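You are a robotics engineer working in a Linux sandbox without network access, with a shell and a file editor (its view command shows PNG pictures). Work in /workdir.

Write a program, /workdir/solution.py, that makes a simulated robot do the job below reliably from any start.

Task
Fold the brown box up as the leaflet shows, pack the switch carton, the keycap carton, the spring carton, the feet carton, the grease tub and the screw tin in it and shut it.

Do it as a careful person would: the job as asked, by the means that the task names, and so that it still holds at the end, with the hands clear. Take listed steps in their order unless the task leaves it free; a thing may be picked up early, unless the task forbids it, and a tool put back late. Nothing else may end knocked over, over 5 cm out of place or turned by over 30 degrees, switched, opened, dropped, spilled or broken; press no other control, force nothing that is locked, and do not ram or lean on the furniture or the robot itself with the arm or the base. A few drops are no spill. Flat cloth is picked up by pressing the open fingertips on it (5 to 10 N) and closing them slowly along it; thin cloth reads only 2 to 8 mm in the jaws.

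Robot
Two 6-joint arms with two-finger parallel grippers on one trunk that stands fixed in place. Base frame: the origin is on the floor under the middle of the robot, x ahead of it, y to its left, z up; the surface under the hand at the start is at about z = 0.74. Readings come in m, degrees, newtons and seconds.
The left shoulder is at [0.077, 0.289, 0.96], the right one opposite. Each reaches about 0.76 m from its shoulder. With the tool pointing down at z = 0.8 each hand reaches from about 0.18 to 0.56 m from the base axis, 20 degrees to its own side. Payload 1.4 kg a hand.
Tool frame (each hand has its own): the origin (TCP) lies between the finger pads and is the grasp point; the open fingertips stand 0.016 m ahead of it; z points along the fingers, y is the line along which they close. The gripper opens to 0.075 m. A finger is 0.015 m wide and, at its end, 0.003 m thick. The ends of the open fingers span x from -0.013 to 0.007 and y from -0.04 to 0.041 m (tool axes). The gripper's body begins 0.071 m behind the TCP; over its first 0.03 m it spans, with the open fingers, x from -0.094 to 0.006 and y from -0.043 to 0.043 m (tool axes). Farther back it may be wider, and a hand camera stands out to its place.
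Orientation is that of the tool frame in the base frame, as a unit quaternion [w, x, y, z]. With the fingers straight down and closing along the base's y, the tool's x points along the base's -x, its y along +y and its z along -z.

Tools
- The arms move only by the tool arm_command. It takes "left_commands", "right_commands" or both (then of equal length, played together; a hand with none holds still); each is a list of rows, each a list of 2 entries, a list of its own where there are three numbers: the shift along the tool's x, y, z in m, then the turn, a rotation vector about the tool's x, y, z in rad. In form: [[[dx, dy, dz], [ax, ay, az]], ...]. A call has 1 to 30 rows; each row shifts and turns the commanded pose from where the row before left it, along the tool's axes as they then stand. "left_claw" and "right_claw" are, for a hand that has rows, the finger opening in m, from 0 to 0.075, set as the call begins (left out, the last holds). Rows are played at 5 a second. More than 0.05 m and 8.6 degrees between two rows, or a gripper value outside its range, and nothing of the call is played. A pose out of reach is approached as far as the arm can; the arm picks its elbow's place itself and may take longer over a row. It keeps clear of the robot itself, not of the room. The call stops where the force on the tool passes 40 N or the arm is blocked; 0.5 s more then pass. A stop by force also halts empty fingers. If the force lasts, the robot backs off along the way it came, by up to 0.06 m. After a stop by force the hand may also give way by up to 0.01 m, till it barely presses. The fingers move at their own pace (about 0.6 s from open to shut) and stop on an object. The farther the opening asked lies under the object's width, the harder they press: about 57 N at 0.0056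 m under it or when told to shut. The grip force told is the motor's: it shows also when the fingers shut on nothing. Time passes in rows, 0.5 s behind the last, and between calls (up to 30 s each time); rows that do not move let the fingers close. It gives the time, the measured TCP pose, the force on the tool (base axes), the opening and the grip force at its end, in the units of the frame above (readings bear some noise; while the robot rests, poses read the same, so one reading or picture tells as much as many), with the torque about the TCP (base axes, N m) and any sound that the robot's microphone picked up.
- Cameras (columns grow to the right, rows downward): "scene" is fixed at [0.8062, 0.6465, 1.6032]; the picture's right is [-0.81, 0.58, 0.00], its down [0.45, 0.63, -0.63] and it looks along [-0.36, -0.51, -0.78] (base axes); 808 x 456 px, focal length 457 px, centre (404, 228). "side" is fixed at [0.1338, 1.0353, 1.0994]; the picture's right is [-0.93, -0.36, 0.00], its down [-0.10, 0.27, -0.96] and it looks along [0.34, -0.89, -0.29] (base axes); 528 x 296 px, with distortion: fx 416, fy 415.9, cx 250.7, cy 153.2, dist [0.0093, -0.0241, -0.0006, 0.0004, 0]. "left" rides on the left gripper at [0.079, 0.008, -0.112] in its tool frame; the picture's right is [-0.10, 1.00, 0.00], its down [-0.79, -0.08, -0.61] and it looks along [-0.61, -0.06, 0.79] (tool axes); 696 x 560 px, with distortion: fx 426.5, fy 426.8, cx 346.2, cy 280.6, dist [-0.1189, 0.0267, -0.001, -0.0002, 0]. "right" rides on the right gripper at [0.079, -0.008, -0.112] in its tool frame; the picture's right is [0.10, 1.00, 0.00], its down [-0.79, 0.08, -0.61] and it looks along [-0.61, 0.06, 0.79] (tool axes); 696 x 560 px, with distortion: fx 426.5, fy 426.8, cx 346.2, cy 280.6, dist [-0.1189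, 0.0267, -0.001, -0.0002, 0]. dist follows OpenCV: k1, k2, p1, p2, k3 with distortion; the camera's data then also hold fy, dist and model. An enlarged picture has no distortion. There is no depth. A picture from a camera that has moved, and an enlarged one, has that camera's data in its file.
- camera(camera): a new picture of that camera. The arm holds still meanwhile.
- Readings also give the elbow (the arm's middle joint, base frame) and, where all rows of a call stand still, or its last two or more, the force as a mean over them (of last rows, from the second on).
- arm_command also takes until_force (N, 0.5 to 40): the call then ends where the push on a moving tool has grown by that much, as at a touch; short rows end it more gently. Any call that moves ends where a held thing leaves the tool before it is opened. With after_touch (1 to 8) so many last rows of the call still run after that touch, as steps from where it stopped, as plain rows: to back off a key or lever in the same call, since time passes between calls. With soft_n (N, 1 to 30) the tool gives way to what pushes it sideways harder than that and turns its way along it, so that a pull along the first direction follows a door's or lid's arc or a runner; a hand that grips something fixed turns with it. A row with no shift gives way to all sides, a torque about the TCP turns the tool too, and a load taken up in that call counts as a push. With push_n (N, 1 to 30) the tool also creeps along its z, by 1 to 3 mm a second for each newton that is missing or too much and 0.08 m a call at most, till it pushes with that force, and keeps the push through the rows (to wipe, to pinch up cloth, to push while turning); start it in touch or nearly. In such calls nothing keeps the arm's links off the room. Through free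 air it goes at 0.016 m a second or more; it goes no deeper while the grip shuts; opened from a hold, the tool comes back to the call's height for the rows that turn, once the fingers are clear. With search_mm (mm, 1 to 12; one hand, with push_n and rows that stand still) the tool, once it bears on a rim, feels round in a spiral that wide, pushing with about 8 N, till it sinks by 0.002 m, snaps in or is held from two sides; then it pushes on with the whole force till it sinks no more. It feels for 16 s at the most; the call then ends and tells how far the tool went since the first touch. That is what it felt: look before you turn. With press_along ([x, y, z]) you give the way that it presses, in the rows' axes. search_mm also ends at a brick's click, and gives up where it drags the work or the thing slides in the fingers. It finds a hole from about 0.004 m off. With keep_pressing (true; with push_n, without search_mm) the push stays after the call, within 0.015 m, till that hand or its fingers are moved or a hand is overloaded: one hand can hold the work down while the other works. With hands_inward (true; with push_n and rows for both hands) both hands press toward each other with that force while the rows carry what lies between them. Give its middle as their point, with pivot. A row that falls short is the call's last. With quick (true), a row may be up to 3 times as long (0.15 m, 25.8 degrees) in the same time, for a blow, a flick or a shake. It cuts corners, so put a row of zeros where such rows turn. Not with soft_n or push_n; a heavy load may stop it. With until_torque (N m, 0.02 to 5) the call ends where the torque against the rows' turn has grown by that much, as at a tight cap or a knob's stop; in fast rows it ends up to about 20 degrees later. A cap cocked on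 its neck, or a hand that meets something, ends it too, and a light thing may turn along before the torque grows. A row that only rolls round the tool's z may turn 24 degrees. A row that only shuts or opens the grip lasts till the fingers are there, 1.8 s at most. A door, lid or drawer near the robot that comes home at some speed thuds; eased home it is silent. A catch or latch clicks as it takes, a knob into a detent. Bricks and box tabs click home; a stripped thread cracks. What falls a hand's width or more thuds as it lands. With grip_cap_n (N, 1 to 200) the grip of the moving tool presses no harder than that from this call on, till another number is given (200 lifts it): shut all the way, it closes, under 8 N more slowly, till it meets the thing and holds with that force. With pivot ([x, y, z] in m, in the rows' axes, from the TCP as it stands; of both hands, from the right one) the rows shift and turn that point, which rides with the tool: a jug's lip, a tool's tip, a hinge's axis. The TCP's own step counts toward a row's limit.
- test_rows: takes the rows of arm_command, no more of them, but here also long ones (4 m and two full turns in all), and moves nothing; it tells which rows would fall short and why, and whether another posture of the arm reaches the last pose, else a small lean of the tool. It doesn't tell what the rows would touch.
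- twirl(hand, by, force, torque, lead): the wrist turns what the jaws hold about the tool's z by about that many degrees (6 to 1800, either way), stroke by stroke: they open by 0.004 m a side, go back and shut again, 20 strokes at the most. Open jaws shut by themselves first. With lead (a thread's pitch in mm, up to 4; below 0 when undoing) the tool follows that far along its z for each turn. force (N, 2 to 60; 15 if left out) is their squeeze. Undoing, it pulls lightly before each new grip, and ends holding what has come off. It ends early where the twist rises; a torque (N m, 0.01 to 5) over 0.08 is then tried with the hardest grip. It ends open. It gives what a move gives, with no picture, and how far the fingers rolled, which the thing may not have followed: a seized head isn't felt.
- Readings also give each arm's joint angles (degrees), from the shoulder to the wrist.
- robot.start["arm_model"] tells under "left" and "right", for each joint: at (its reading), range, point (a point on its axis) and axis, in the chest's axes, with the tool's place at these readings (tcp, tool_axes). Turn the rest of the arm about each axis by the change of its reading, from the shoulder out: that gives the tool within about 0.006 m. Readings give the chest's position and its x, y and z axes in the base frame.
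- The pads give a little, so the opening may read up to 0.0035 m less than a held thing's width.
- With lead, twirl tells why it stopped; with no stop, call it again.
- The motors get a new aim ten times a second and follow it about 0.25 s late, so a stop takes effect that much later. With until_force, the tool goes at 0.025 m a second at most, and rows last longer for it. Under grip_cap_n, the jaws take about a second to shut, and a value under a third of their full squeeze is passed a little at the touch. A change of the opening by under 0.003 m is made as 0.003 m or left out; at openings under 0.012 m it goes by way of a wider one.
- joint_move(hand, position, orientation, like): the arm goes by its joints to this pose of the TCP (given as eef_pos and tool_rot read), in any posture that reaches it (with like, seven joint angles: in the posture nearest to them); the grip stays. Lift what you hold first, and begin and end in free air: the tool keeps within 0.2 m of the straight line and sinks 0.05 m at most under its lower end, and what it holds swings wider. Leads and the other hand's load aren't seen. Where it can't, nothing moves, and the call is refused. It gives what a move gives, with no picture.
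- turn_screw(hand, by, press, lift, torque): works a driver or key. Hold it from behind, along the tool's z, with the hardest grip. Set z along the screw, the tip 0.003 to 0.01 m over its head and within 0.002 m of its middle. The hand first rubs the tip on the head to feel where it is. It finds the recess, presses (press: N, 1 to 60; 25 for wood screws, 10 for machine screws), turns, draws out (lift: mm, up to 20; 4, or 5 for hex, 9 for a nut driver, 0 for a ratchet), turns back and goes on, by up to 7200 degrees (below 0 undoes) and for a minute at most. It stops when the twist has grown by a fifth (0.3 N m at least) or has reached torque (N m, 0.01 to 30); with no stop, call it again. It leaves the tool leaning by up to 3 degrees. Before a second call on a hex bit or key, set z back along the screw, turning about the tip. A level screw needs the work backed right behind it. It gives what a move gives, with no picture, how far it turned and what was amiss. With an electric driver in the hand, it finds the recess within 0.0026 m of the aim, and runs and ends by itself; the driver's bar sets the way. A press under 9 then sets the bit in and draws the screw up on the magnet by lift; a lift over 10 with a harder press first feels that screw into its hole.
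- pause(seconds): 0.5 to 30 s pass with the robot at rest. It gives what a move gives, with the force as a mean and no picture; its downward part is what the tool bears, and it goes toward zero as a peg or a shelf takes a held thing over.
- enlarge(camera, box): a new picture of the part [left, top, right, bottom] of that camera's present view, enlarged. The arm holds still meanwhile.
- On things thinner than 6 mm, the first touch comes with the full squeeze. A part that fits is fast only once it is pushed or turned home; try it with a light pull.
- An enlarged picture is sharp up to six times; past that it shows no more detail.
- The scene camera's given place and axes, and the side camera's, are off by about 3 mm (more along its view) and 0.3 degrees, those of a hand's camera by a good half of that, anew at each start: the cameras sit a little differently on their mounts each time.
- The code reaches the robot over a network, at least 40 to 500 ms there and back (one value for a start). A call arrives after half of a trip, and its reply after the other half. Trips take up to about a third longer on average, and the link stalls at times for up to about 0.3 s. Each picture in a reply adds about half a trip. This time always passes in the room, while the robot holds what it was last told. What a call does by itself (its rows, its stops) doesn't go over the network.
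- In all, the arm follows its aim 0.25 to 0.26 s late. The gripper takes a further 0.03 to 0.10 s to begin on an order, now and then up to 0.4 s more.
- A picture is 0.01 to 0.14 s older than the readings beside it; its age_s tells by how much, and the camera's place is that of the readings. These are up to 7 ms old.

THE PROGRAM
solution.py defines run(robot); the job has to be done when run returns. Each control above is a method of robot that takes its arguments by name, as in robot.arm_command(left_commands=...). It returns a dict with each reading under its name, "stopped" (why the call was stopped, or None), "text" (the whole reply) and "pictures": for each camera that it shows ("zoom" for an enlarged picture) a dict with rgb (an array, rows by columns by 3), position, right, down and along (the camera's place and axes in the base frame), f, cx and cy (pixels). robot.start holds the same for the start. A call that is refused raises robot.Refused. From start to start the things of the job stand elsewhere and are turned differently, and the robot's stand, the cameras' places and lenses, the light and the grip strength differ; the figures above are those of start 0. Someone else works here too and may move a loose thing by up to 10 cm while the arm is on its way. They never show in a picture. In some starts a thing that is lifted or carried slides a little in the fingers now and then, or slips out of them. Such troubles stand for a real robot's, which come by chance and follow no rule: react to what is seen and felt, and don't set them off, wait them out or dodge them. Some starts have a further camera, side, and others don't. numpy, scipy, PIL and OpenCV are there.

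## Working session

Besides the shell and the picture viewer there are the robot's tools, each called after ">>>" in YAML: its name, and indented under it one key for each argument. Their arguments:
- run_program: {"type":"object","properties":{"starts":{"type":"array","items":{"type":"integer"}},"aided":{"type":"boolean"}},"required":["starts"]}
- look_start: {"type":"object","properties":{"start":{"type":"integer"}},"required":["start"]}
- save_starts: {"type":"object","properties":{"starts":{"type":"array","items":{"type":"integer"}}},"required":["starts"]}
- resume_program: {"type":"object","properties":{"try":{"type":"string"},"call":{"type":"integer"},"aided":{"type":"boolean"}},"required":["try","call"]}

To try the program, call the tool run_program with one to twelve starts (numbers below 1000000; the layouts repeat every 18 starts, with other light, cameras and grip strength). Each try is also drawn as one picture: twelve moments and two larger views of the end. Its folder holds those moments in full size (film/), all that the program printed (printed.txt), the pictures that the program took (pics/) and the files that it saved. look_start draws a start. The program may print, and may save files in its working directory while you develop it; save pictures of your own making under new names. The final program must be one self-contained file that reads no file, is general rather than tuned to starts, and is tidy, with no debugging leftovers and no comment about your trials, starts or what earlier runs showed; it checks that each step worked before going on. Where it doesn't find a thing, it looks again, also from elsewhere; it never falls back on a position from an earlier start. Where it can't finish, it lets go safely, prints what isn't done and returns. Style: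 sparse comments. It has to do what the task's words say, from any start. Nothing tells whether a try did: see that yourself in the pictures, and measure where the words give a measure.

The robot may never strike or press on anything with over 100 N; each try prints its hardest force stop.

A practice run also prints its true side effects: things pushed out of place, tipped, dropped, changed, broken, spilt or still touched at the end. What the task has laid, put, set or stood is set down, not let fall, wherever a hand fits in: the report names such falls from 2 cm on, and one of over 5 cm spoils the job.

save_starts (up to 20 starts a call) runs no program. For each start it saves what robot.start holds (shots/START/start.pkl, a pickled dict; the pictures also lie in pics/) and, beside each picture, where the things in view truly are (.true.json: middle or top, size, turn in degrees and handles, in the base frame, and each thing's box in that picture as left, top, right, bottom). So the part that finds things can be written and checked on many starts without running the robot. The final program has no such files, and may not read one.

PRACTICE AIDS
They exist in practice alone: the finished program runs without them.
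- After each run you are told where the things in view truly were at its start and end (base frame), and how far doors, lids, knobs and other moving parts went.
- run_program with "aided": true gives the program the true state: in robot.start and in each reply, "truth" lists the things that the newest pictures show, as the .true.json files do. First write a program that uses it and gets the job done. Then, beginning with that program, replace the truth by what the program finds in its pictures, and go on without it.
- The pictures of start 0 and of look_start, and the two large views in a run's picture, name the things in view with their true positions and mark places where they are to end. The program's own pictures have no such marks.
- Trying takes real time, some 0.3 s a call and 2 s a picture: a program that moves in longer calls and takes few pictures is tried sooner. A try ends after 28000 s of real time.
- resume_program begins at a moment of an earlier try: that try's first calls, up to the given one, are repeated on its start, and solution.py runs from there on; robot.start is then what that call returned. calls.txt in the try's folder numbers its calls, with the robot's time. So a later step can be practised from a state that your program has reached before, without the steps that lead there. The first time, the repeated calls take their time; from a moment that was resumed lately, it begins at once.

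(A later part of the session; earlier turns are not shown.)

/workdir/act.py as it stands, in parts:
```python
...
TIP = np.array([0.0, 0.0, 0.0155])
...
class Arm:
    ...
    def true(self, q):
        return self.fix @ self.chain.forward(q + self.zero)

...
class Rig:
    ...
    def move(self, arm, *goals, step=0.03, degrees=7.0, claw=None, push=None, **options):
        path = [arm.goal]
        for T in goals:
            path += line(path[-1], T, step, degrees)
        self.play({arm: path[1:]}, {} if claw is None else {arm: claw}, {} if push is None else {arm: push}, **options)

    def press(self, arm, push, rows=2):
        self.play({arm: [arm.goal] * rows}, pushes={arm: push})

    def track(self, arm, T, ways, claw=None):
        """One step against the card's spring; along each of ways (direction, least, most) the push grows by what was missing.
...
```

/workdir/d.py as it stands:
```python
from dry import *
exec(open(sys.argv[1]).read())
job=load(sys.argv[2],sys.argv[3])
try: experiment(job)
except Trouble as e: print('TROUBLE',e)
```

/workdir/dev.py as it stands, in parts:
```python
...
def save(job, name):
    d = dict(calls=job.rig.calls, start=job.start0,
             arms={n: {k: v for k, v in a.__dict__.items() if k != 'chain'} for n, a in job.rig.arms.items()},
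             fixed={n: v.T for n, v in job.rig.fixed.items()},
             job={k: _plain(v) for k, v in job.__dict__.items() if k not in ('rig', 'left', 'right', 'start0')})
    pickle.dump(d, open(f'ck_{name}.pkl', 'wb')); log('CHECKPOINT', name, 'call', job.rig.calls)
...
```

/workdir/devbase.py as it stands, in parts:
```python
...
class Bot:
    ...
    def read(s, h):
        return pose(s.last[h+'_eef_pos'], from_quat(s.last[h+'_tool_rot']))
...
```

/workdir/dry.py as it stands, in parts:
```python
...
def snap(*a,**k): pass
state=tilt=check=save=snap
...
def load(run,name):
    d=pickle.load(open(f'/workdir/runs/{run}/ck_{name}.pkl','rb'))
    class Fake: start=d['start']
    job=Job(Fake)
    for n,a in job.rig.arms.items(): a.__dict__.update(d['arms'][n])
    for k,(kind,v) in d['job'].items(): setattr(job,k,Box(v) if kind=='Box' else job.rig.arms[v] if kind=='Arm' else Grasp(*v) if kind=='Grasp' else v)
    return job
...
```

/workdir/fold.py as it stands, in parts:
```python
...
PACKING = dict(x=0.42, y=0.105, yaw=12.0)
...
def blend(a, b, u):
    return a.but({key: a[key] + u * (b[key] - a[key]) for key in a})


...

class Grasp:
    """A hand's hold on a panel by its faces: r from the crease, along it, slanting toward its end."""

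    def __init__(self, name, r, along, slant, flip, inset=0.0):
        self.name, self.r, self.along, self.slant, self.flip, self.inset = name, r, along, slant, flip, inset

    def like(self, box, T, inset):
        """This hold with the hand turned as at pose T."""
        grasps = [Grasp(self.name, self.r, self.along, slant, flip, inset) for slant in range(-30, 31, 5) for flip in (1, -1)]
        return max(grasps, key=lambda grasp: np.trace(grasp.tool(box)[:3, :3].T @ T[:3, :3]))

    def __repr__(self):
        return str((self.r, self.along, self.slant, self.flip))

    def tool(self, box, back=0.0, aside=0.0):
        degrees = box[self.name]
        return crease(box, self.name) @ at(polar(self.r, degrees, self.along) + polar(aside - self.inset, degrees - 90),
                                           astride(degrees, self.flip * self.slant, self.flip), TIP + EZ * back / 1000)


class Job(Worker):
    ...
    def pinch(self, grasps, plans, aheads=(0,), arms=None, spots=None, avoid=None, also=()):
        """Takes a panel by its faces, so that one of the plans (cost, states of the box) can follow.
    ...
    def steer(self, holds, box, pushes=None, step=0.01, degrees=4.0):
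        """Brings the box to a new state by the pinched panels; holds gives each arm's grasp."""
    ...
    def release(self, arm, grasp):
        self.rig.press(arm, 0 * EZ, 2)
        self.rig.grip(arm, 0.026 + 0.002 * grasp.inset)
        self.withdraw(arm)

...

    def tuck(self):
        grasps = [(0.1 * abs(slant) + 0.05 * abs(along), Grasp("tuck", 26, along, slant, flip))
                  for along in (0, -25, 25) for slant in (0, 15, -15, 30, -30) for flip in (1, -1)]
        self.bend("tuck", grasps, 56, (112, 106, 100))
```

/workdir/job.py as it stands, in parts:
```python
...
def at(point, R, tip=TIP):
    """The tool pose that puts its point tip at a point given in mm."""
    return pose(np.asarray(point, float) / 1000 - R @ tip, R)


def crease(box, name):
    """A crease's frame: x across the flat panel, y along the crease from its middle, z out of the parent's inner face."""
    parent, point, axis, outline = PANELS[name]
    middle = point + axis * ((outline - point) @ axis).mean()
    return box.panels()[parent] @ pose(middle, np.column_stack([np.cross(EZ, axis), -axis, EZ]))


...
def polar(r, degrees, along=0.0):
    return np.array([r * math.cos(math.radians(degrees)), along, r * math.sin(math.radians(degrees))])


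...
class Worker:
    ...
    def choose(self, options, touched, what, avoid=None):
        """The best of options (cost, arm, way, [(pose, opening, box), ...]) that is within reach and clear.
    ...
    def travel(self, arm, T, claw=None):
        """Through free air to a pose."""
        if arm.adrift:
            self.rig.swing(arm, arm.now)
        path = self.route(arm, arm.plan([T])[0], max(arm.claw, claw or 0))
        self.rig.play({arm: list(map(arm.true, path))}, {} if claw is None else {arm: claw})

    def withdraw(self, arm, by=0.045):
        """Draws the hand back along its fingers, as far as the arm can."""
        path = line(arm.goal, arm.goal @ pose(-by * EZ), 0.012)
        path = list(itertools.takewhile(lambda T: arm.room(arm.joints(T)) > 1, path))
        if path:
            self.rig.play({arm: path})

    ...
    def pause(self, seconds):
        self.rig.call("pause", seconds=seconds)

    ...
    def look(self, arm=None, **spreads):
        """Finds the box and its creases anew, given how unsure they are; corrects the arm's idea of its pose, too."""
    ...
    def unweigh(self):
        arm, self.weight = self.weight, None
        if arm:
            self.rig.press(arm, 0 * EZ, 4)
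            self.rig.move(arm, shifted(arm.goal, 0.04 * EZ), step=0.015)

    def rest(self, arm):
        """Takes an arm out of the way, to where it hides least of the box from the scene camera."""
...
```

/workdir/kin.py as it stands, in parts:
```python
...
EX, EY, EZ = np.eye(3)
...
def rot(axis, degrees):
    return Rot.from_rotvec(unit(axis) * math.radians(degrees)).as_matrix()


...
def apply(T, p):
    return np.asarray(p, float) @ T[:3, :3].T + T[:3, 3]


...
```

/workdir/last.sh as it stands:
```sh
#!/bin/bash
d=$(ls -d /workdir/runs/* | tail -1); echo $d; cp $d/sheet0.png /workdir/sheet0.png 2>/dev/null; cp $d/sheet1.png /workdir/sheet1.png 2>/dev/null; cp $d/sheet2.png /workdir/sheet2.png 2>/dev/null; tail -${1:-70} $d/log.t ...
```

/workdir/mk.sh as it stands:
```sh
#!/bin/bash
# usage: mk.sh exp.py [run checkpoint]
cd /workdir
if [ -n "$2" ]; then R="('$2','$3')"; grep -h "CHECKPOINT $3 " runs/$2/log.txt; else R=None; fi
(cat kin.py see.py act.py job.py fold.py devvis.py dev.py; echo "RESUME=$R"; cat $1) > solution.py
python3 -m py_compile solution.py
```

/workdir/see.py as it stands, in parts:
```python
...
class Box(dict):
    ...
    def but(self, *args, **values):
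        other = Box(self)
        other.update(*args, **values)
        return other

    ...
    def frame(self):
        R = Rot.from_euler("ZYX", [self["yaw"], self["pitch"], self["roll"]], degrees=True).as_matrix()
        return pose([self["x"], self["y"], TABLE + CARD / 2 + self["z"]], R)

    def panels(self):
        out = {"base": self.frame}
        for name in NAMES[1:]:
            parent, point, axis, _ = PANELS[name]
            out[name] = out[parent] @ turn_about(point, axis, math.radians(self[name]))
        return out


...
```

View /workdir/sheet0.png

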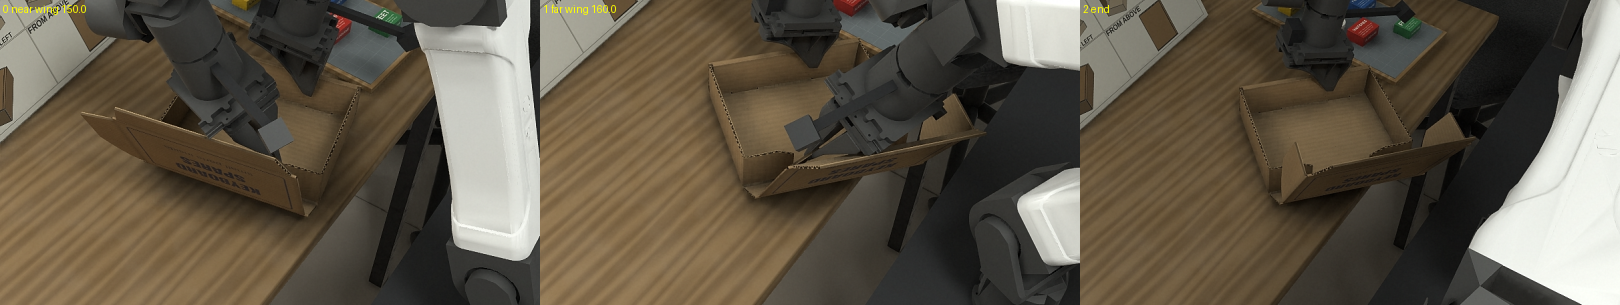

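View /workdir/start0/pics/000_scene.png

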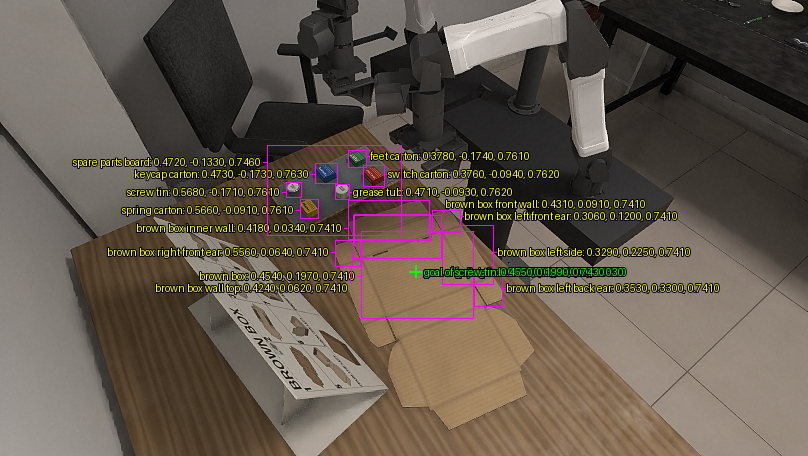

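```bash
cd /workdir && python3 - <<'E'
s=open('fold.py').read()
s=s[:s.index("    def tuck(self):")]
s+='''    def tuck(self, hold):
        """Bends the tuck only so far that it will still press on the inner wall and keep the lid shut."""
        self.rig.press(self.right, 0 * EZ)
        self.steer({self.right: hold}, self.box.but(PACKING), step=0.006, degrees=2)
        self.rig.press(self.right, -10 * EZ)
        self.look()
        loose = self.box
        grasps = [(0.1 * abs(slant) + 0.05 * abs(along), Grasp("tuck", 24, along, slant, flip))
                  for along in (0, -25, 25) for slant in (0, 15, -15, 30, -30) for flip in (1, -1)]
        plans = [(0.3 * (35 - slope), [loose.but(back=slope - 10, lid=10, tuck=114), loose.but(tuck=66)]) for slope in (35, 27, 20, 14)]
        arm, grasp, (low, free) = self.pinch(grasps, plans, (0, 10, 20), [self.left])
        self.steer({arm: grasp}, low, degrees=3)
        snap(self, 'low', (0, 150, 50), 0.5); state(self, arm)
        self.pause(14)
        self.steer({arm: grasp}, free, degrees=4)
        self.release(arm, grasp)
        self.rest(arm)
        self.look(back=8, lid=8, tuck=8)

    def poke(self, point, lean, way, opening=0.0):
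        """The pose in which the front finger touches a point, leaning toward the box's back; way is slant and flip."""
        R = self.box.frame[:3, :3] @ rot(EX, lean) @ rot(EY, way[0]) @ frame(-EZ, way[1] * EY)
        return at(1000 * point, R, TIP - EY * way[1] * opening / 2)

    def prop(self, arm, side):
        """Plants shut fingers on the table against the front (-1) or the back (1), so that the box can't slide that way."""
        def tool(way, off):
            return self.poke(apply(self.box.frame, np.array([0, side * (86 + off), off - 1.5]) / 1000), -side * way[2], way)

        options = [(0.1 * abs(way[0]) + 0.3 * abs(way[2] - 50), arm, way, [(tool(way, off), 0, self.box) for off in (35, 2)])
                   for way in itertools.product((0, 15, -15, 30, -30), (1, -1), (40, 50, 58))]
        way = self.choose(options, ("table", "base", "front", "back"), "the foot of the box")[1]
        arm.contact = TIP
        self.travel(arm, tool(way, 35), 0.0)
        self.look(arm)
        self.rig.move(arm, tool(way, 6), tool(way, 0), step=0.008)
        self.rig.press(arm, -9 * EZ, 4)
        self.weight = arm

    def lower(self):
        """A fingertip low on the lid first rights the back wall, then leads the wings in between the sides."""
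        rig, arm, loose = self.rig, self.left, self.box
        upright = loose.but(back=90, lid=min(loose["lid"] + 14, 40))
        states = [blend(loose, upright, u) for u in np.linspace(0, 1, 16)] + [upright] * 4 \\
            + [blend(upright, upright.but(lid=61), u) for u in np.linspace(0, 1, 10)]

        def tool(way, box, off=0.0):
            return self.poke(face(box, "lid", np.interp(box["lid"], (45, 61), (26, 40)), off), -way[2], way)

        options = [(0.1 * abs(way[0]) + 0.3 * abs(way[2] - 56), arm, way,
                    [(tool(way, loose, 25), 0, loose)] + [(tool(way, box), 0, box) for box in states[::7]])
                   for way in itertools.product((0, 15, -15, 30, -30), (1, -1), (50, 56, 62, 68))]
        way = self.choose(options, ("lid", "back"), "the lid's back")[1]
        arm.contact = TIP
        self.travel(arm, tool(way, loose, 25), 0.0)
        rig.move(arm, tool(way, loose), step=0.008)
        for i, box in enumerate(states + states[-1:] * 3):
            rig.track(arm, tool(way, box), [(-loose.frame[:3, 1], 0, 2.5), (EZ, -4, 2)])
            if i in (19, 24, 32): snap(self, f'lower {i}', (0, 50, 60), 0.3); state(self, arm)
        self.box = states[-1]
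        self.look(lid=4, tuck=4)

    def insert(self):
        """One finger folds the tuck and leads it in behind the inner wall; the other then presses the lid shut."""
        rig, arm = self.rig, self.right
        self.unweigh()

        def tool(way, box, off=0.0):
            return self.poke(face(box, "tuck", 23, off), 45, way, opening(box))

        def opening(box):
            lid = box.panels()["lid"]
            depth = (face(box, "tuck", 23) - face(box, "lid", 100)) @ lid[:3, 2]
            return (depth + 0.006) / math.sin(math.radians(135 - box["lid"]))

        def course():
            held = self.box.but(lid=max(self.box["lid"] + 4, 66))
            return held, held.but(lid=68, tuck=112), held.but(lid=78, tuck=104)

        options = [(0.1 * abs(way[0]), arm, way, [(tool(way, self.box, 25), 0.04, self.box)] + [(tool(way, box), opening(box), box) for box in course()])
                   for way in itertools.product((0, 10, -10, 20, -20), (1, -1))]
        way = self.choose(options, ("tuck", "lid", "rim", "inner", "front"), "the tuck")[1]
        self.travel(arm, tool(way, self.box, 25), opening(self.box))
        self.look(arm, lid=3, tuck=3)
        held, folded, entered = course()
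        arm.contact = TIP - EY * way[1] * opening(held) / 2
        rig.move(arm, tool(way, self.box, 4), tool(way, held), step=0.006)
        snap(self, 'taken', (0, -40, 70), 0.25); state(self, arm)
        self.box = held
        rig.press(self.left, 0 * EZ)
        self.withdraw(self.left, 0.03)
        self.prop(self.left, 1)
        snap(self, 'propped', (0, 0, 60), 0.3); state(self, arm)
        held, folded, entered = course()
        for a, b, n in ((self.box, folded, 12), (folded, folded, 3), (folded, entered, 10)):
            for u in np.arange(1, n + 1) / n:
                box = blend(a, b, u)
                rig.track(arm, tool(way, box), [(box.frame[:3, 1], 0, 5), (EZ, -3, 1)], opening(box))
            snap(self, 'tucking', (0, -40, 60), 0.25); state(self, arm)
        self.box = entered
        for u in np.linspace(0, 1, 12):
            box, wide = entered.but(lid=78 + 13 * u, tuck=104 - 14 * u), opening(entered) + 0.015 * min(2 * u, 1)
            arm.contact = TIP + EY * way[1] * wide / 2
            T = self.poke(face(box, "lid", 132 + 4 * u), 45 - 35 * min(1.5 * u, 1), way, -wide)
            rig.track(arm, T, [(box.frame[:3, 1], 0, 1), (EZ, -8, 0)], wide)
        snap(self, 'shut', (0, -40, 60), 0.25); state(self, arm)
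        self.pause(10)
        self.box = box.but(lid=90)
        rig.press(arm, 0 * EZ)
        self.withdraw(arm)
'''
s=s.replace('''class Grasp:''','''def face(box, name, r, off=0.0):
    """The point of a panel's outer face r (mm) from the middle of its crease, or off (mm) outside it."""
    return apply(crease(box, name), (polar(r, box[name]) + polar(1.5 + off, box[name] - 90)) / 1000)


class Grasp:''',1)
open('fold.py','w').write(s)
E
cat > e15.py <<'E'
def experiment(job):
    job.box['near back ear']=90
    job.tuck(job.hold); snap(job,'tucked',(0,100,60),0.4); save(job,'tucked')
    job.release(job.right,job.hold)
    job.prop(job.right,-1)
    job.lower(); save(job,'lowered')
    job.insert()
    job.rest(job.left); job.rest(job.right); job.pause(20)
    snap(job,'end',(0,0,30),0.25); job.look(lid=4)
E
python3 d.py e15.py 045_start4 wings 2>&1 | tail -30
```

```text
choose the tuck panel left ((24, 0, -30, 1), 0, [{'x': 0.42, 'y': 0 -2.1 of 72
      route left 24 rows, direct 22 0.6 s
      route left 42 rows, direct 39 1.3 s
    right (-30, 1, 50) [45 44] -3:stock -30:stock
    right (-30, 1, 40) [44 43] -2:stock -17:stock
    right (-30, 1, 58) [45 41] -9:stock -42:stock
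    right (-15, 1, 58) [35 36] -4:stock -37:stock
    right (-15, 1, 50) [35 35] -3:stock -24:stock
    right (-15, 1, 40) [34 33] -1:stock -11:stock
    right (0, 1, 58) [22 22] -3:stock -34:stock
    right (0, 1, 50) [21 21] -3:stock -20:stock
TROUBLE no hand gets at the foot of the box
```

```bash
cd /workdir && cat > e15.py <<'E'
def experiment(job):
    job.box['near back ear']=90
    job.tuck(job.hold); snap(job,'tucked',(0,100,60),0.4); save(job,'tucked')
    job.rig.press(job.right,0*EZ)
    job.steer({job.right: job.hold}, job.box.but(x=0.39,y=0.125,yaw=5), step=0.006, degrees=2)
    job.release(job.right,job.hold); job.stock=0.014
    job.prop(job.right,-1)
    job.lower(); save(job,'lowered')
    job.insert()
    job.rest(job.left); job.rest(job.right); job.pause(20)
    snap(job,'end',(0,0,30),0.25); job.look(lid=4)
E
python3 d.py e15.py 045_start4 wings 2>&1 | tail -30
```

```text
choose the tuck panel left ((24, 0, -30, 1), 0, [{'x': 0.42, 'y': 0 -2.1 of 72
      route left 24 rows, direct 22 0.7 s
      route left 42 rows, direct 39 1.5 s
choose the foot of the box right (0, 1, 40) -2.7 of 12
      route right 27 rows, direct 8 0.4 s
choose the lid's back left (0, 1, 68) -3.9 of 14
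      route left 35 rows, direct 21 0.8 s
choose the tuck right (0, 1) -7.5 of 4
      route right 14 rows, direct 4 0.5 s
choose the foot of the box left (0, 1, 50) -7.5 of 12
      route left 16 rows, direct 3 0.2 s
      route left 33 rows, direct 26 1.1 s
      route right 17 rows, direct 16 0.3 s
```

```bash
cd /workdir && ./mk.sh e15.py 045_start4 wings
```

```text
CHECKPOINT wings call 747
```

>>> resume_program:
  try: "045_start4"
  call: 747
  aided: true

```text
start 4: the program ran to its end; ended at 1404 s after 30 calls; force stops 0; side effects: none; picture: runs/046_start4/film.png
truly, at the start (base frame, m): brown box middle [0.457, 0.197, 0.741], turned -11.0 degrees; switch carton middle [0.389, -0.084, 0.762], turned -93.0 degrees; brown box inside top [0.457, 0.199, 0.743], turned -11.0 degrees; keycap carton middle [0.479, -0.169, 0.763], turned -93.0 degrees; spring carton middle [0.579, -0.095, 0.761], turned -93.0 degrees; feet carton middle [0.384, -0.164, 0.761], turned -93.0 degrees; grease tub middle [0.484, -0.089, 0.762], turned -93.0 degrees; screw tin middle [0.574, -0.175, 0.761], turned -93.0 degrees; brown box left front ear middle [0.311, 0.115, 0.741], turned to -0.0 degrees (shut 90.0, open 0.0); brown box left side middle [0.331, 0.221, 0.741], turned to 0.0 degrees (shut 90.0, open 0.0); brown box front wall middle [0.437, 0.091, 0.741], turned to -0.0 degrees (shut 90.0, open 0.0); brown box wall top middle [0.431, 0.061, 0.741], turned to -0.0 degrees (shut 90.0, open 0.0); brown box inner wall middle [0.426, 0.032, 0.741], turned to -0.0 degrees (shut 90.0, open 0.0); brown box left back ear middle [0.351, 0.326, 0.741], turned to 0.0 degrees (shut 90.0, open 0.0); brown box back wall middle [0.477, 0.303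, 0.741], turned to -0.0 degrees (shut 90.0, open 0.0); brown box right front ear middle [0.563, 0.068, 0.741], turned to -0.0 degrees (shut 90.0, open 0.0)
truly, at the end (base frame, m): brown box middle [0.387, 0.134, 0.741], turned 6.0 degrees; switch carton middle [0.437, -0.103, 0.762], turned -95.0 degrees; brown box inside top [0.387, 0.136, 0.743], turned 6.0 degrees; keycap carton middle [0.479, -0.169, 0.763], turned -93.0 degrees; spring carton middle [0.579, -0.095, 0.761], turned -93.0 degrees; feet carton middle [0.384, -0.164, 0.761], turned -93.0 degrees; screw tin middle [0.574, -0.175, 0.761], turned -93.0 degrees; brown box front wall middle [0.396, 0.053, 0.768], turned to 89.5 degrees (shut 90.0, open 0.0); brown box inner wall middle [0.395, 0.06, 0.769], turned to 97.6 degrees (shut 90.0, open 0.0); brown box wall top middle [0.396, 0.056, 0.795], turned to 81.5 degrees (shut 90.0, open 0.0); brown box right front ear middle [0.468, 0.064, 0.769], turned to 89.6 degrees (shut 90.0, open 0.0); brown box right side middle [0.489, 0.145, 0.768], turned to 88.8 degrees (shut 90.0, open 0.0); brown box left side middle [0.287, 0.123, 0.768], turned to 90.9 degrees (shut 90.0, open 0.0); spare parts board middle [0.481, -0.129, 0.746], turned -93.0 degrees; brown box right back ear middle [0.451, 0.22, 0.769], turned to 89.4 degrees (shut 90.0, open 0.0); brown box left back ear middle [0.308, 0.204, 0.768], turned to 90.0 degrees (shut 90.0, open 0.0)
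truly, parts that move: brown box left front ear turns from 90 (shut) to 0 (open) degrees: -0 at the start, -0 to -0 on the way, -0 at the end; brown box left side turns from 90 (shut) to 0 (open) degrees: 0 at the start, 0 to 91.3 on the way, 90.9 at the end; brown box front wall turns from 90 (shut) to 0 (open) degrees: -0 at the start, -0 to 89.8 on the way, 89.5 at the end; brown box wall top turns from 90 (shut) to 0 (open) degrees: -0 at the start, -0 to 82.2 on the way, 81.5 at the end; brown box inner wall turns from 90 (shut) to 0 (open) degrees: -0 at the start, -0 to 98.6 on the way, 97.6 at the end; brown box left back ear turns from 90 (shut) to 0 (open) degrees: 0 at the start, 0 to 90.1 on the way, 90 at the end; brown box back wall turns from 90 (shut) to 0 (open) degrees: -0 at the start, -0 to 39.6 on the way, 27.3 at the end; brown box right front ear turns from 90 (shut) to 0 (open) degrees: -0 at the start, -0 to 89.6 on the way, 89.6 at the end
FAILED
```

```bash
cd /workdir && ./last.sh 60
```

```text
/workdir/runs/046_start4
look 751 0.68/210  err 4.6 -8.2 -1.2 
choose the tuck panel left ((24, 25, -30, 1), 0, [{'x': np.float64( -3.2 of 72
look 754 0.50/20 0.57/116 [0.8 0.  1.6] err 3.5 -10.5 -1.1 tuck=-2/-5
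     left tip [-24.4 201.5 185.9] lag [ 0.6 -3.4 -4.8] push [0. 0. 0.] F [-1.   0.3  1.5] open 2.0 grip 60.0
[0] low | x 0.4140 y 0.1165 yaw 13.3 z 0.741 tilt 0 tuck=110 inner=99 front=90 rim=82 lid=25 near wing=89 near=91 ffe=90 far wing=94
     left tip [-24.3 232.2 122. ] lag [ 0.7 -2.2 -0.7] push [0. 0. 0.] F [-2.   0.3  1.9] open 2.0 grip 60.2
look 766 0.60/207  err 3.8 -8.7 -0.8 back=27/27 lid=26/? tuck=66/?
[1] tucked | x 0.4142 y 0.1161 yaw 13.2 z 0.742 tilt 0 inner=99 front=90 rim=82 near=91 ffe=90 nbe=90 far=89 back=27
CHECKPOINT tucked call 767
choose the foot of the box right (0, 1, 40) -2.7 of 12
look 775 0.67/231 0.62/78 [0.  0.1 1.3] err 4.2 -8.7 -0.9 
Traceback (most recent call last):
  File "solution.py", line 1796, in run
    experiment(job)
    ~~~~~~~~~~^^^^^
  File "solution.py", line 1826, in experiment
    job.lower(); save(job,'lowered')
    ~~~~~~~~~^^
  File "solution.py", line 1632, in lower
    way = self.choose(options, ("lid", "back"), "the lid's back")[1]
          ~~~~~~~~~~~^^^^^^^^^^^^^^^^^^^^^^^^^^^^^^^^^^^^^^^^^^^^
  File "solution.py", line 996, in choose
    raise Trouble(f"no hand gets at {what}")
<run_path>.Trouble: no hand gets at the lid's back
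```

View /workdir/sheet0.png

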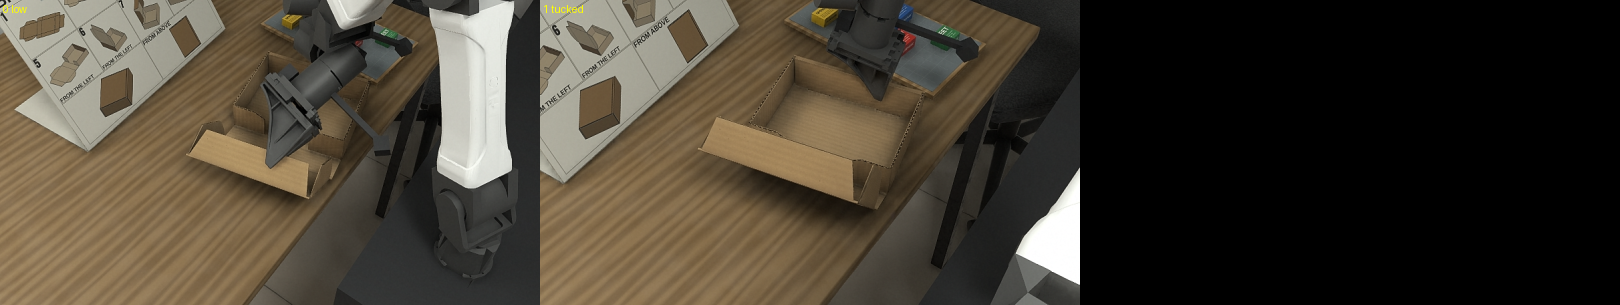

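```bash
cd /workdir && python3 - <<'E'
s=open('fold.py').read()
s=s.replace('''            return self.poke(face(box, "lid", np.interp(box["lid"], (45, 61), (26, 40)), off), -way[2], way)''','''            r = np.interp(box["back"] + box["lid"], (65, 105, 135, 151), (100, 26, 26, 40))
            return self.poke(face(box, "lid", r, off), -way[2], way)''')
s=s.replace("np.linspace(0, 1, 16)] + [upright] * 4","np.linspace(0, 1, 20)] + [upright] * 4").replace("if i in (19, 24, 32)","if i in (10, 23, 28, 36)").replace("for box in states[::7]])","for box in states[::3]])")
open('fold.py','w').write(s)
E
cat > e16.py <<'E'
def experiment(job):
    job.rig.press(job.right,0*EZ)
    job.steer({job.right: job.hold}, job.box.but(x=0.39,y=0.125,yaw=5), step=0.006, degrees=2)
    job.release(job.right,job.hold); job.stock=0.014
    job.prop(job.right,-1); save(job,'propped')
    job.lower(); save(job,'lowered')
    job.insert()
    job.rest(job.left); job.rest(job.right); job.pause(20)
    snap(job,'end',(0,0,30),0.25); job.look(lid=4)
E
python3 d.py e16.py 046_start4 tucked 2>&1 | grep -v route | tail -30; ./mk.sh e16.py 046_start4 tucked
```

```text
choose the foot of the box right (0, 1, 40) -2.7 of 12
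choose the lid's back left (-15, 1, 68) 0.3 of 11
choose the tuck right (0, 1) -7.5 of 4
choose the foot of the box left (0, 1, 50) -7.5 of 12
CHECKPOINT tucked call 767
```

>>> resume_program:
  try: "046_start4"
  call: 767
  aided: true

```text
start 4: the program ran to its end; ended at 1456 s after 60 calls; force stops 0; side effects: parcel lid is still touched; picture: runs/047_start4/film.png
truly, at the start (base frame, m): brown box middle [0.457, 0.197, 0.741], turned -11.0 degrees; switch carton middle [0.389, -0.084, 0.762], turned -93.0 degrees; brown box inside top [0.457, 0.199, 0.743], turned -11.0 degrees; keycap carton middle [0.479, -0.169, 0.763], turned -93.0 degrees; spring carton middle [0.579, -0.095, 0.761], turned -93.0 degrees; feet carton middle [0.384, -0.164, 0.761], turned -93.0 degrees; grease tub middle [0.484, -0.089, 0.762], turned -93.0 degrees; screw tin middle [0.574, -0.175, 0.761], turned -93.0 degrees; brown box left front ear middle [0.311, 0.115, 0.741], turned to -0.0 degrees (shut 90.0, open 0.0); brown box left side middle [0.331, 0.221, 0.741], turned to 0.0 degrees (shut 90.0, open 0.0); brown box front wall middle [0.437, 0.091, 0.741], turned to -0.0 degrees (shut 90.0, open 0.0); brown box wall top middle [0.431, 0.061, 0.741], turned to -0.0 degrees (shut 90.0, open 0.0); brown box inner wall middle [0.426, 0.032, 0.741], turned to -0.0 degrees (shut 90.0, open 0.0); brown box left back ear middle [0.351, 0.326, 0.741], turned to 0.0 degrees (shut 90.0, open 0.0); brown box back wall middle [0.477, 0.303, 0.741], turned to -0.0 degrees (shut 90.0, open 0.0); brown box right front ear middle [0.563, 0.068, 0.741], turned to -0.0 degrees (shut 90.0, open 0.0)
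truly, at the end (base frame, m): brown box middle [0.449, 0.084, 0.741], turned 30.0 degrees; switch carton middle [0.437, -0.103, 0.762], turned -95.0 degrees; brown box inside top [0.449, 0.085, 0.743], turned 30.0 degrees; keycap carton middle [0.479, -0.169, 0.763], turned -93.0 degrees; spring carton middle [0.579, -0.095, 0.761], turned -93.0 degrees; brown box lid middle [0.392, 0.183, 0.863], turned to 27.9 degrees (shut 90.0, open 0.0); brown box back wall middle [0.402, 0.167, 0.764], turned to 58.3 degrees (shut 90.0, open 0.0); brown box right back ear middle [0.473, 0.188, 0.769], turned to 90.9 degrees (shut 90.0, open 0.0); brown box left back ear middle [0.348, 0.115, 0.768], turned to 91.0 degrees (shut 90.0, open 0.0); brown box left lid wing middle [0.318, 0.117, 0.868], turned to 88.8 degrees (shut 90.0, open 0.0); brown box right lid wing middle [0.485, 0.213, 0.868], turned to 94.0 degrees (shut 90.0, open 0.0); brown box lid flap middle [0.399, 0.17, 0.95], turned to 64.9 degrees (shut 90.0, open 0.0); brown box left side middle [0.362, 0.033, 0.768], turned to 90.8 degrees (shut 90.0, open 0.0); brown box wall top middle [0.489, 0.016, 0.795], turned to 81.5 degrees (shut 90.0, open 0.0); brown box left front ear middle [0.427, -0.02, 0.768], turned to 89.6 degrees (shut 90.0, open 0.0); brown box inner wall middle [0.487, 0.019, 0.769], turned to 97.6 degrees (shut 90.0, open 0.0)
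truly, parts that move: brown box left front ear turns from 90 (shut) to 0 (open) degrees: -0 at the start, -0 to 89.6 on the way, 89.6 at the end; brown box left side turns from 90 (shut) to 0 (open) degrees: 0 at the start, 0 to 91 on the way, 90.8 at the end; brown box front wall turns from 90 (shut) to 0 (open) degrees: -0 at the start, -0 to 89.6 on the way, 89.5 at the end; brown box wall top turns from 90 (shut) to 0 (open) degrees: -0 at the start, -0 to 82 on the way, 81.5 at the end; brown box inner wall turns from 90 (shut) to 0 (open) degrees: -0 at the start, -0 to 98.6 on the way, 97.6 at the end; brown box left back ear turns from 90 (shut) to 0 (open) degrees: 0 at the start, 0 to 111.7 on the way, 91 at the end; brown box back wall turns from 90 (shut) to 0 (open) degrees: -0 at the start, -0 to 91.3 on the way, 58.3 at the end; brown box right front ear turns from 90 (shut) to 0 (open) degrees: -0 at the start, -0 to 89.6 on the way, 89.6 at the end
FAILED
```

```bash
cd /workdir && ./last.sh 60
```

```text
/workdir/runs/047_start4
choose the foot of the box right (0, 1, 40) -2.7 of 12
look 775 0.69/231 0.60/77 [-0.   0.2  1. ] err 4.2 -8.8 -0.9 
CHECKPOINT propped call 777
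choose the lid's back left (-15, 1, 68) 1.1 of 11
[0] lower 10 | x 0.3881 y 0.1238 yaw 6.3 z 0.762 tilt 14 front=90 inner=98 rim=82 back=43 lid=28 fbe=89 nbe=90 far wing=94 near wing=89
     left tip [  3.8 102.3  94.4] lag [ 3.8 -4.4  0.8] push [0.  0.  1.2] F [-0.1  0.2  0.8] open 0.0 grip 45.7
[1] lower 23 | x 0.3884 y 0.1282 yaw 5.8 z 0.749 tilt 5 front=90 inner=98 back=90 rim=82 lid=29 fbe=90 nbe=90 far wing=94 near wing=89
     left tip [ 7.2 68.2 75.2] lag [7.2 2.2 1.3] push [ 0.  -2.5 -0.2] F [0.4 6.4 2.8] open 0.0 grip 46.4
[2] lower 28 | x 0.3894 y 0.1283 yaw 5.1 z 0.748 tilt 5 front=90 inner=98 back=91 rim=82 lid=32 fbe=102 nbe=102 far wing=94 near wing=89
     left tip [ 9.3 67.5 74. ] lag [9.3 7.5 0.5] push [ 0.  -2.5 -1.2] F [ 0.1 10.4  2.9] open 0.0 grip 45.9
[3] lower 36 | x 0.3986 y 0.1276 yaw -1.1 z 0.747 tilt 4 front=90 inner=98 back=91 rim=82 lid=36 nbe=112 fbe=112 far wing=94 near wing=89
     left tip [26.4 64.1 72.8] lag [26.4 16.8 -0.9] push [ 0.  -2.5 -1.3] F [ 0.6 14.5  5.1] open 0.0 grip 45.7
look 822 0.56/12  err -5.7 -3.8 6.3 lid=61/36 tuck=66/? nbe=92/112 fbe=91/112
CHECKPOINT lowered call 822
choose the tuck right (0, 1) -7.5 of 4
astray {'back': 10, 'lid': 10, 'tuck': 10}
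look 827 0.12/8 0.21/23 [ 0. -0.  0.] err -62.3 42.0 -24.5 back=89/58 lid=61/28 tuck=35/65
Traceback (most recent call last):
  File "solution.py", line 1797, in run
    experiment(job)
    ~~~~~~~~~~^^^^^
  File "solution.py", line 1826, in experiment
    job.insert()
    ~~~~~~~~~~^^
  File "solution.py", line 1664, in insert
    self.look(arm, lid=3, tuck=3)
    ~~~~~~~~~^^^^^^^^^^^^^^^^^^^^
  File "solution.py", line 1155, in look
    raise Trouble("the box doesn't look as expected")
<run_path>.Trouble: the box doesn't look as expected
```

View /workdir/sheet0.png

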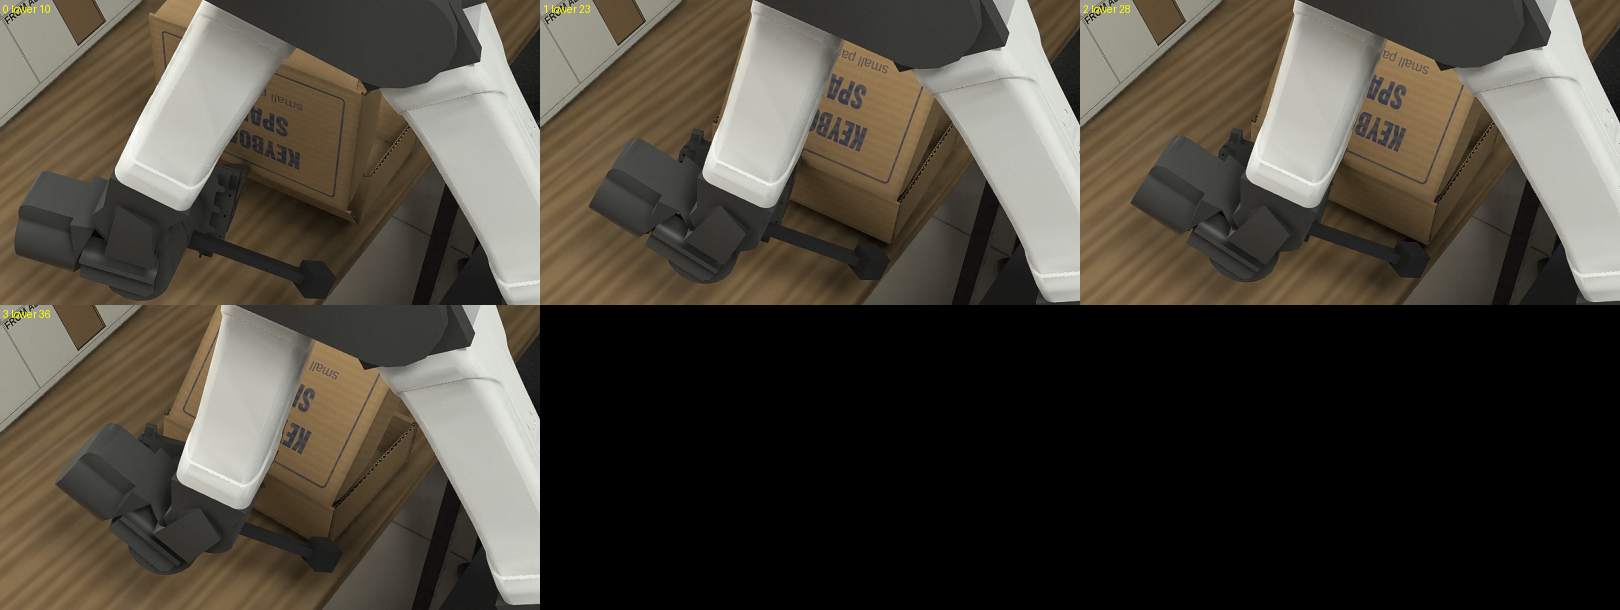

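```bash
cd /workdir && cat lib.py; cat devvis.py | head -40; python3 - <<'E'
import json,cv2,numpy as np
from PIL import Image
t=json.load(open('shots/4/pics/000_right.true.json')); 
for x in (t if isinstance(t,list) else t.get('things',t)):
    if 'box' not in x['name']: print(x)
ims=[]
for n in range(18):
    im=np.array(Image.open(f'shots/{n}/pics/000_right.png').convert('RGB'))
    ims.append(cv2.resize(im[:400,60:640],None,fx=0.55,fy=0.55,interpolation=cv2.INTER_AREA))
Image.fromarray(np.vstack([np.hstack(ims[i:i+6]) for i in (0,6,12)])).save('tmp.png')
E
```

```text
import pickle,glob,json,os
exec(''.join(open(f'/workdir/{n}.py').read() for n in ('kin','see','act','job','fold','devvis')))
def log(*a): print(*a)
from PIL import Image, ImageDraw
def overlay(view,box,scale=1,name=None):
    im=cv2.resize(view.rgb,None,fx=scale,fy=scale,interpolation=cv2.INTER_CUBIC)
    idx,side,uv,out=seen_edges(view,box,view.T)
    for p in (uv+0.5)*scale-0.5: cv2.circle(im,(int(round(p[0]*16)),int(round(p[1]*16))),14,(0,255,255),-1,cv2.LINE_AA,4)
    h=cv2.resize(view.hidden,None,fx=scale,fy=scale,interpolation=cv2.INTER_NEAREST)
    cs,_=cv2.findContours(h,cv2.RETR_LIST,cv2.CHAIN_APPROX_SIMPLE); cv2.drawContours(im,cs,-1,(255,0,0),1)
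    if name: Image.fromarray(im).save(name)
    return im
def tile(ims,out,cols=3,scale=1.0,labels=None):
    w=int(max(i.shape[1] for i in ims)*scale); h=int(max(i.shape[0] for i in ims)*scale)
    M=Image.new('RGB',(w*cols,h*((len(ims)+cols-1)//cols)))
    for j,i in enumerate(ims):
        I=Image.fromarray(i).resize((int(i.shape[1]*scale),int(i.shape[0]*scale)),Image.LANCZOS)
        ImageDraw.Draw(I).text((3,3),str(labels[j] if labels else j),fill='yellow')
        M.paste(I,((j%cols)*w,(j//cols)*h))
    M.save(out)
def true_box(things):
    th={t['name']:t for t in things}
    b=th['brown box']; box=Box(x=b['centre'][0],y=b['centre'][1],yaw=b['yaw'])
    M={'left side':'near','right side':'far','left front ear':'near front ear','left back ear':'near back ear','right front ear':'far front ear','right back ear':'far back ear','front wall':'front','wall top':'rim','inner wall':'inner','back wall':'back','lid':'lid','left lid wing':'near wing','right lid wing':'far wing'}
    got={}
    for n,t in th.items():
        if 'now' in t:
            k=M.get(n[10:],'tuck'); box[k]=t['now']; got[k]=t
    def res(v):
        P=box.but(x=v[0],y=v[1],yaw=v[2]).panels()
        r=[np.array(b['centre'][:2])-v[:2],[(b['yaw']-v[2])*0.001]]
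        for k,t in got.items():
            if k in('near','far','front','back'): 
                r.append(apply(P[k],PANELS[k][1])[:2]-t['pivot'][:2]); r.append((np.array(t['axis'])[:2]-(P[k][:3,:3]@PANELS[k][2])[:2])*0.1)
            elif k in ('rim','inner') and 'front' in got and 'rim' in got: r.append(apply(P[k],PANELS[k][1])[:2]-t['pivot'][:2])
        return np.concatenate(r)
    v=least_squares(res,[box['x'],box['y'],box['yaw']],x_scale=[.001,.001,1]).x
    box.update(x=v[0],y=v[1],yaw=v[2]); box.known=list(got)
    return box
{'name': 'switch carton', 'centre': [0.389, -0.084, 0.762], 'size': [0.046, 0.034, 0.02], 'yaw': -93.0, 'tilt': 0, 'foot_top_z': [0.752, 0.772], 'box': [672, 237, 713, 278]}
{'name': 'keycap carton', 'centre': [0.479, -0.169, 0.763], 'size': [0.044, 0.036, 0.022], 'yaw': -93.0, 'tilt': 0, 'foot_top_z': [0.752, 0.774], 'box': [571, 302, 628, 343]}
{'name': 'spring carton', 'centre': [0.579, -0.095, 0.761], 'size': [0.04, 0.028, 0.018], 'yaw': -93.0, 'tilt': 0, 'foot_top_z': [0.752, 0.77], 'box': [601, 366, 641, 393]}
{'name': 'feet carton', 'centre': [0.384, -0.164, 0.761], 'size': [0.038, 0.032, 0.018], 'yaw': -93.0, 'tilt': 0, 'foot_top_z': [0.752, 0.77], 'box': [611, 230, 668, 270]}
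{'name': 'grease tub', 'centre': [0.484, -0.089, 0.762], 'size': [0.034, 0.034, 0.02], 'yaw': -93.0, 'tilt': 0, 'foot_top_z': [0.752, 0.772], 'box': [639, 309, 677, 342]}
{'name': 'screw tin', 'centre': [0.574, -0.175, 0.761], 'size': [0.036, 0.036, 0.018], 'yaw': -93.0, 'tilt': 0, 'foot_top_z': [0.752, 0.77]}
```

View /workdir/tmp.png

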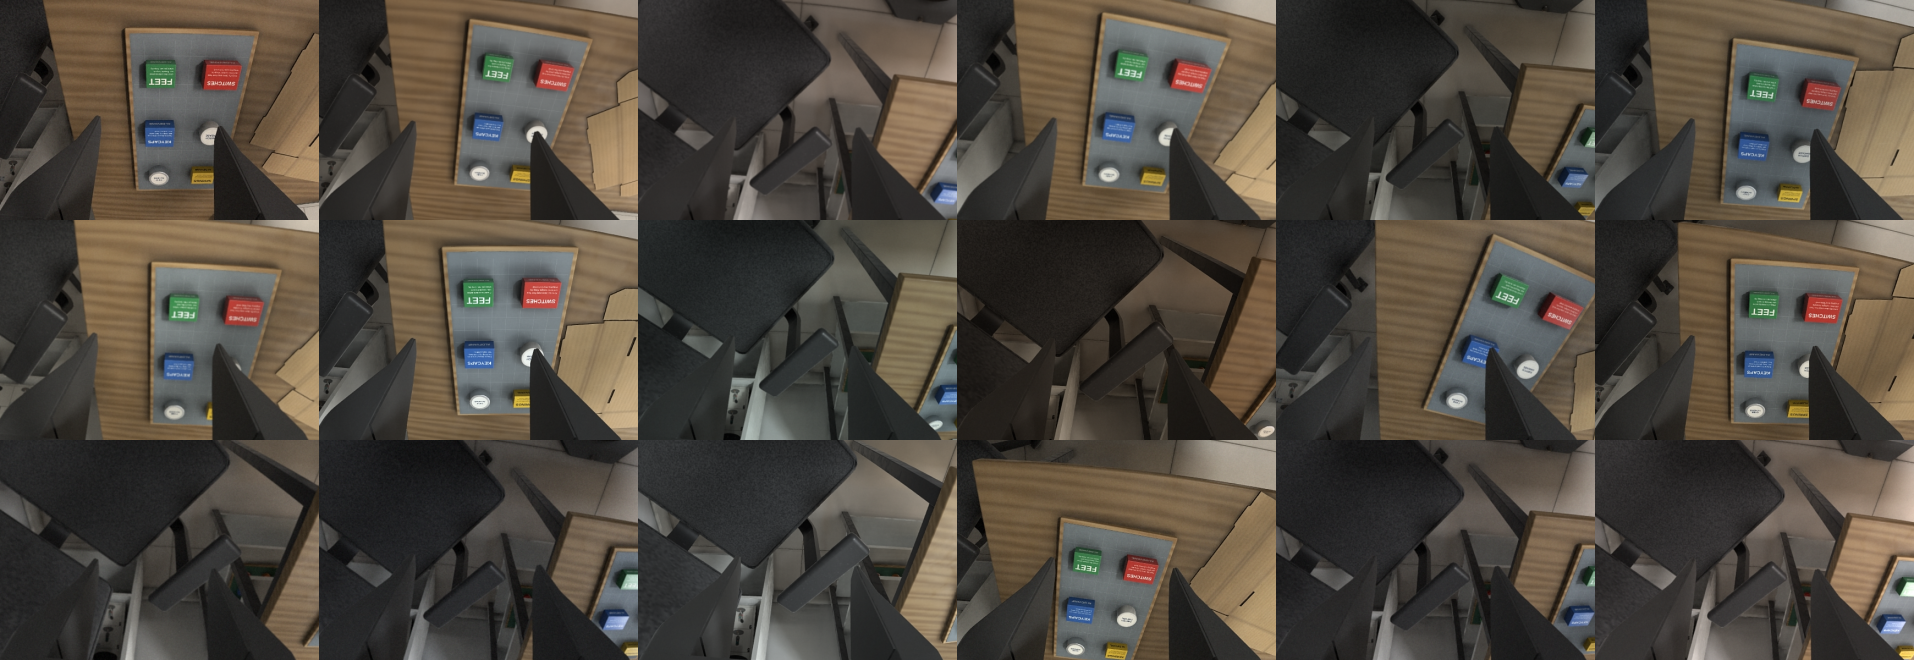

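```bash
cd /workdir && python3 - <<'E'
import json,cv2,numpy as np
from PIL import Image
rows=[]
for cam,ns in (('right',(0,1,3,10,15,7)),('scene',(0,2,8,9,12,17))):
  for name in ('grease tub','screw tin','spring carton'):
    ims=[]
    for n in ns:
        t=json.load(open(f'shots/{n}/pics/000_{cam}.true.json')); t=t if isinstance(t,list) else t['things']
        b=[x.get('box') for x in t if x['name']==name]
        im=np.array(Image.open(f'shots/{n}/pics/000_{cam}.png').convert('RGB'))
        if not b or not b[0]: ims.append(np.zeros((150,150,3),np.uint8)); continue
        b=b[0]; c=((b[0]+b[2])/2,(b[1]+b[3])/2); s=76 if cam=='right' else 34
        ims.append(cv2.resize(cv2.getRectSubPix(im,(s,s),c),(150,150),interpolation=cv2.INTER_CUBIC))
    rows.append(np.hstack(ims))
Image.fromarray(np.hstack([np.vstack(rows[:3]),np.vstack(rows[3:])])).save('tmp.png')
E
```

```text
(no output)
```

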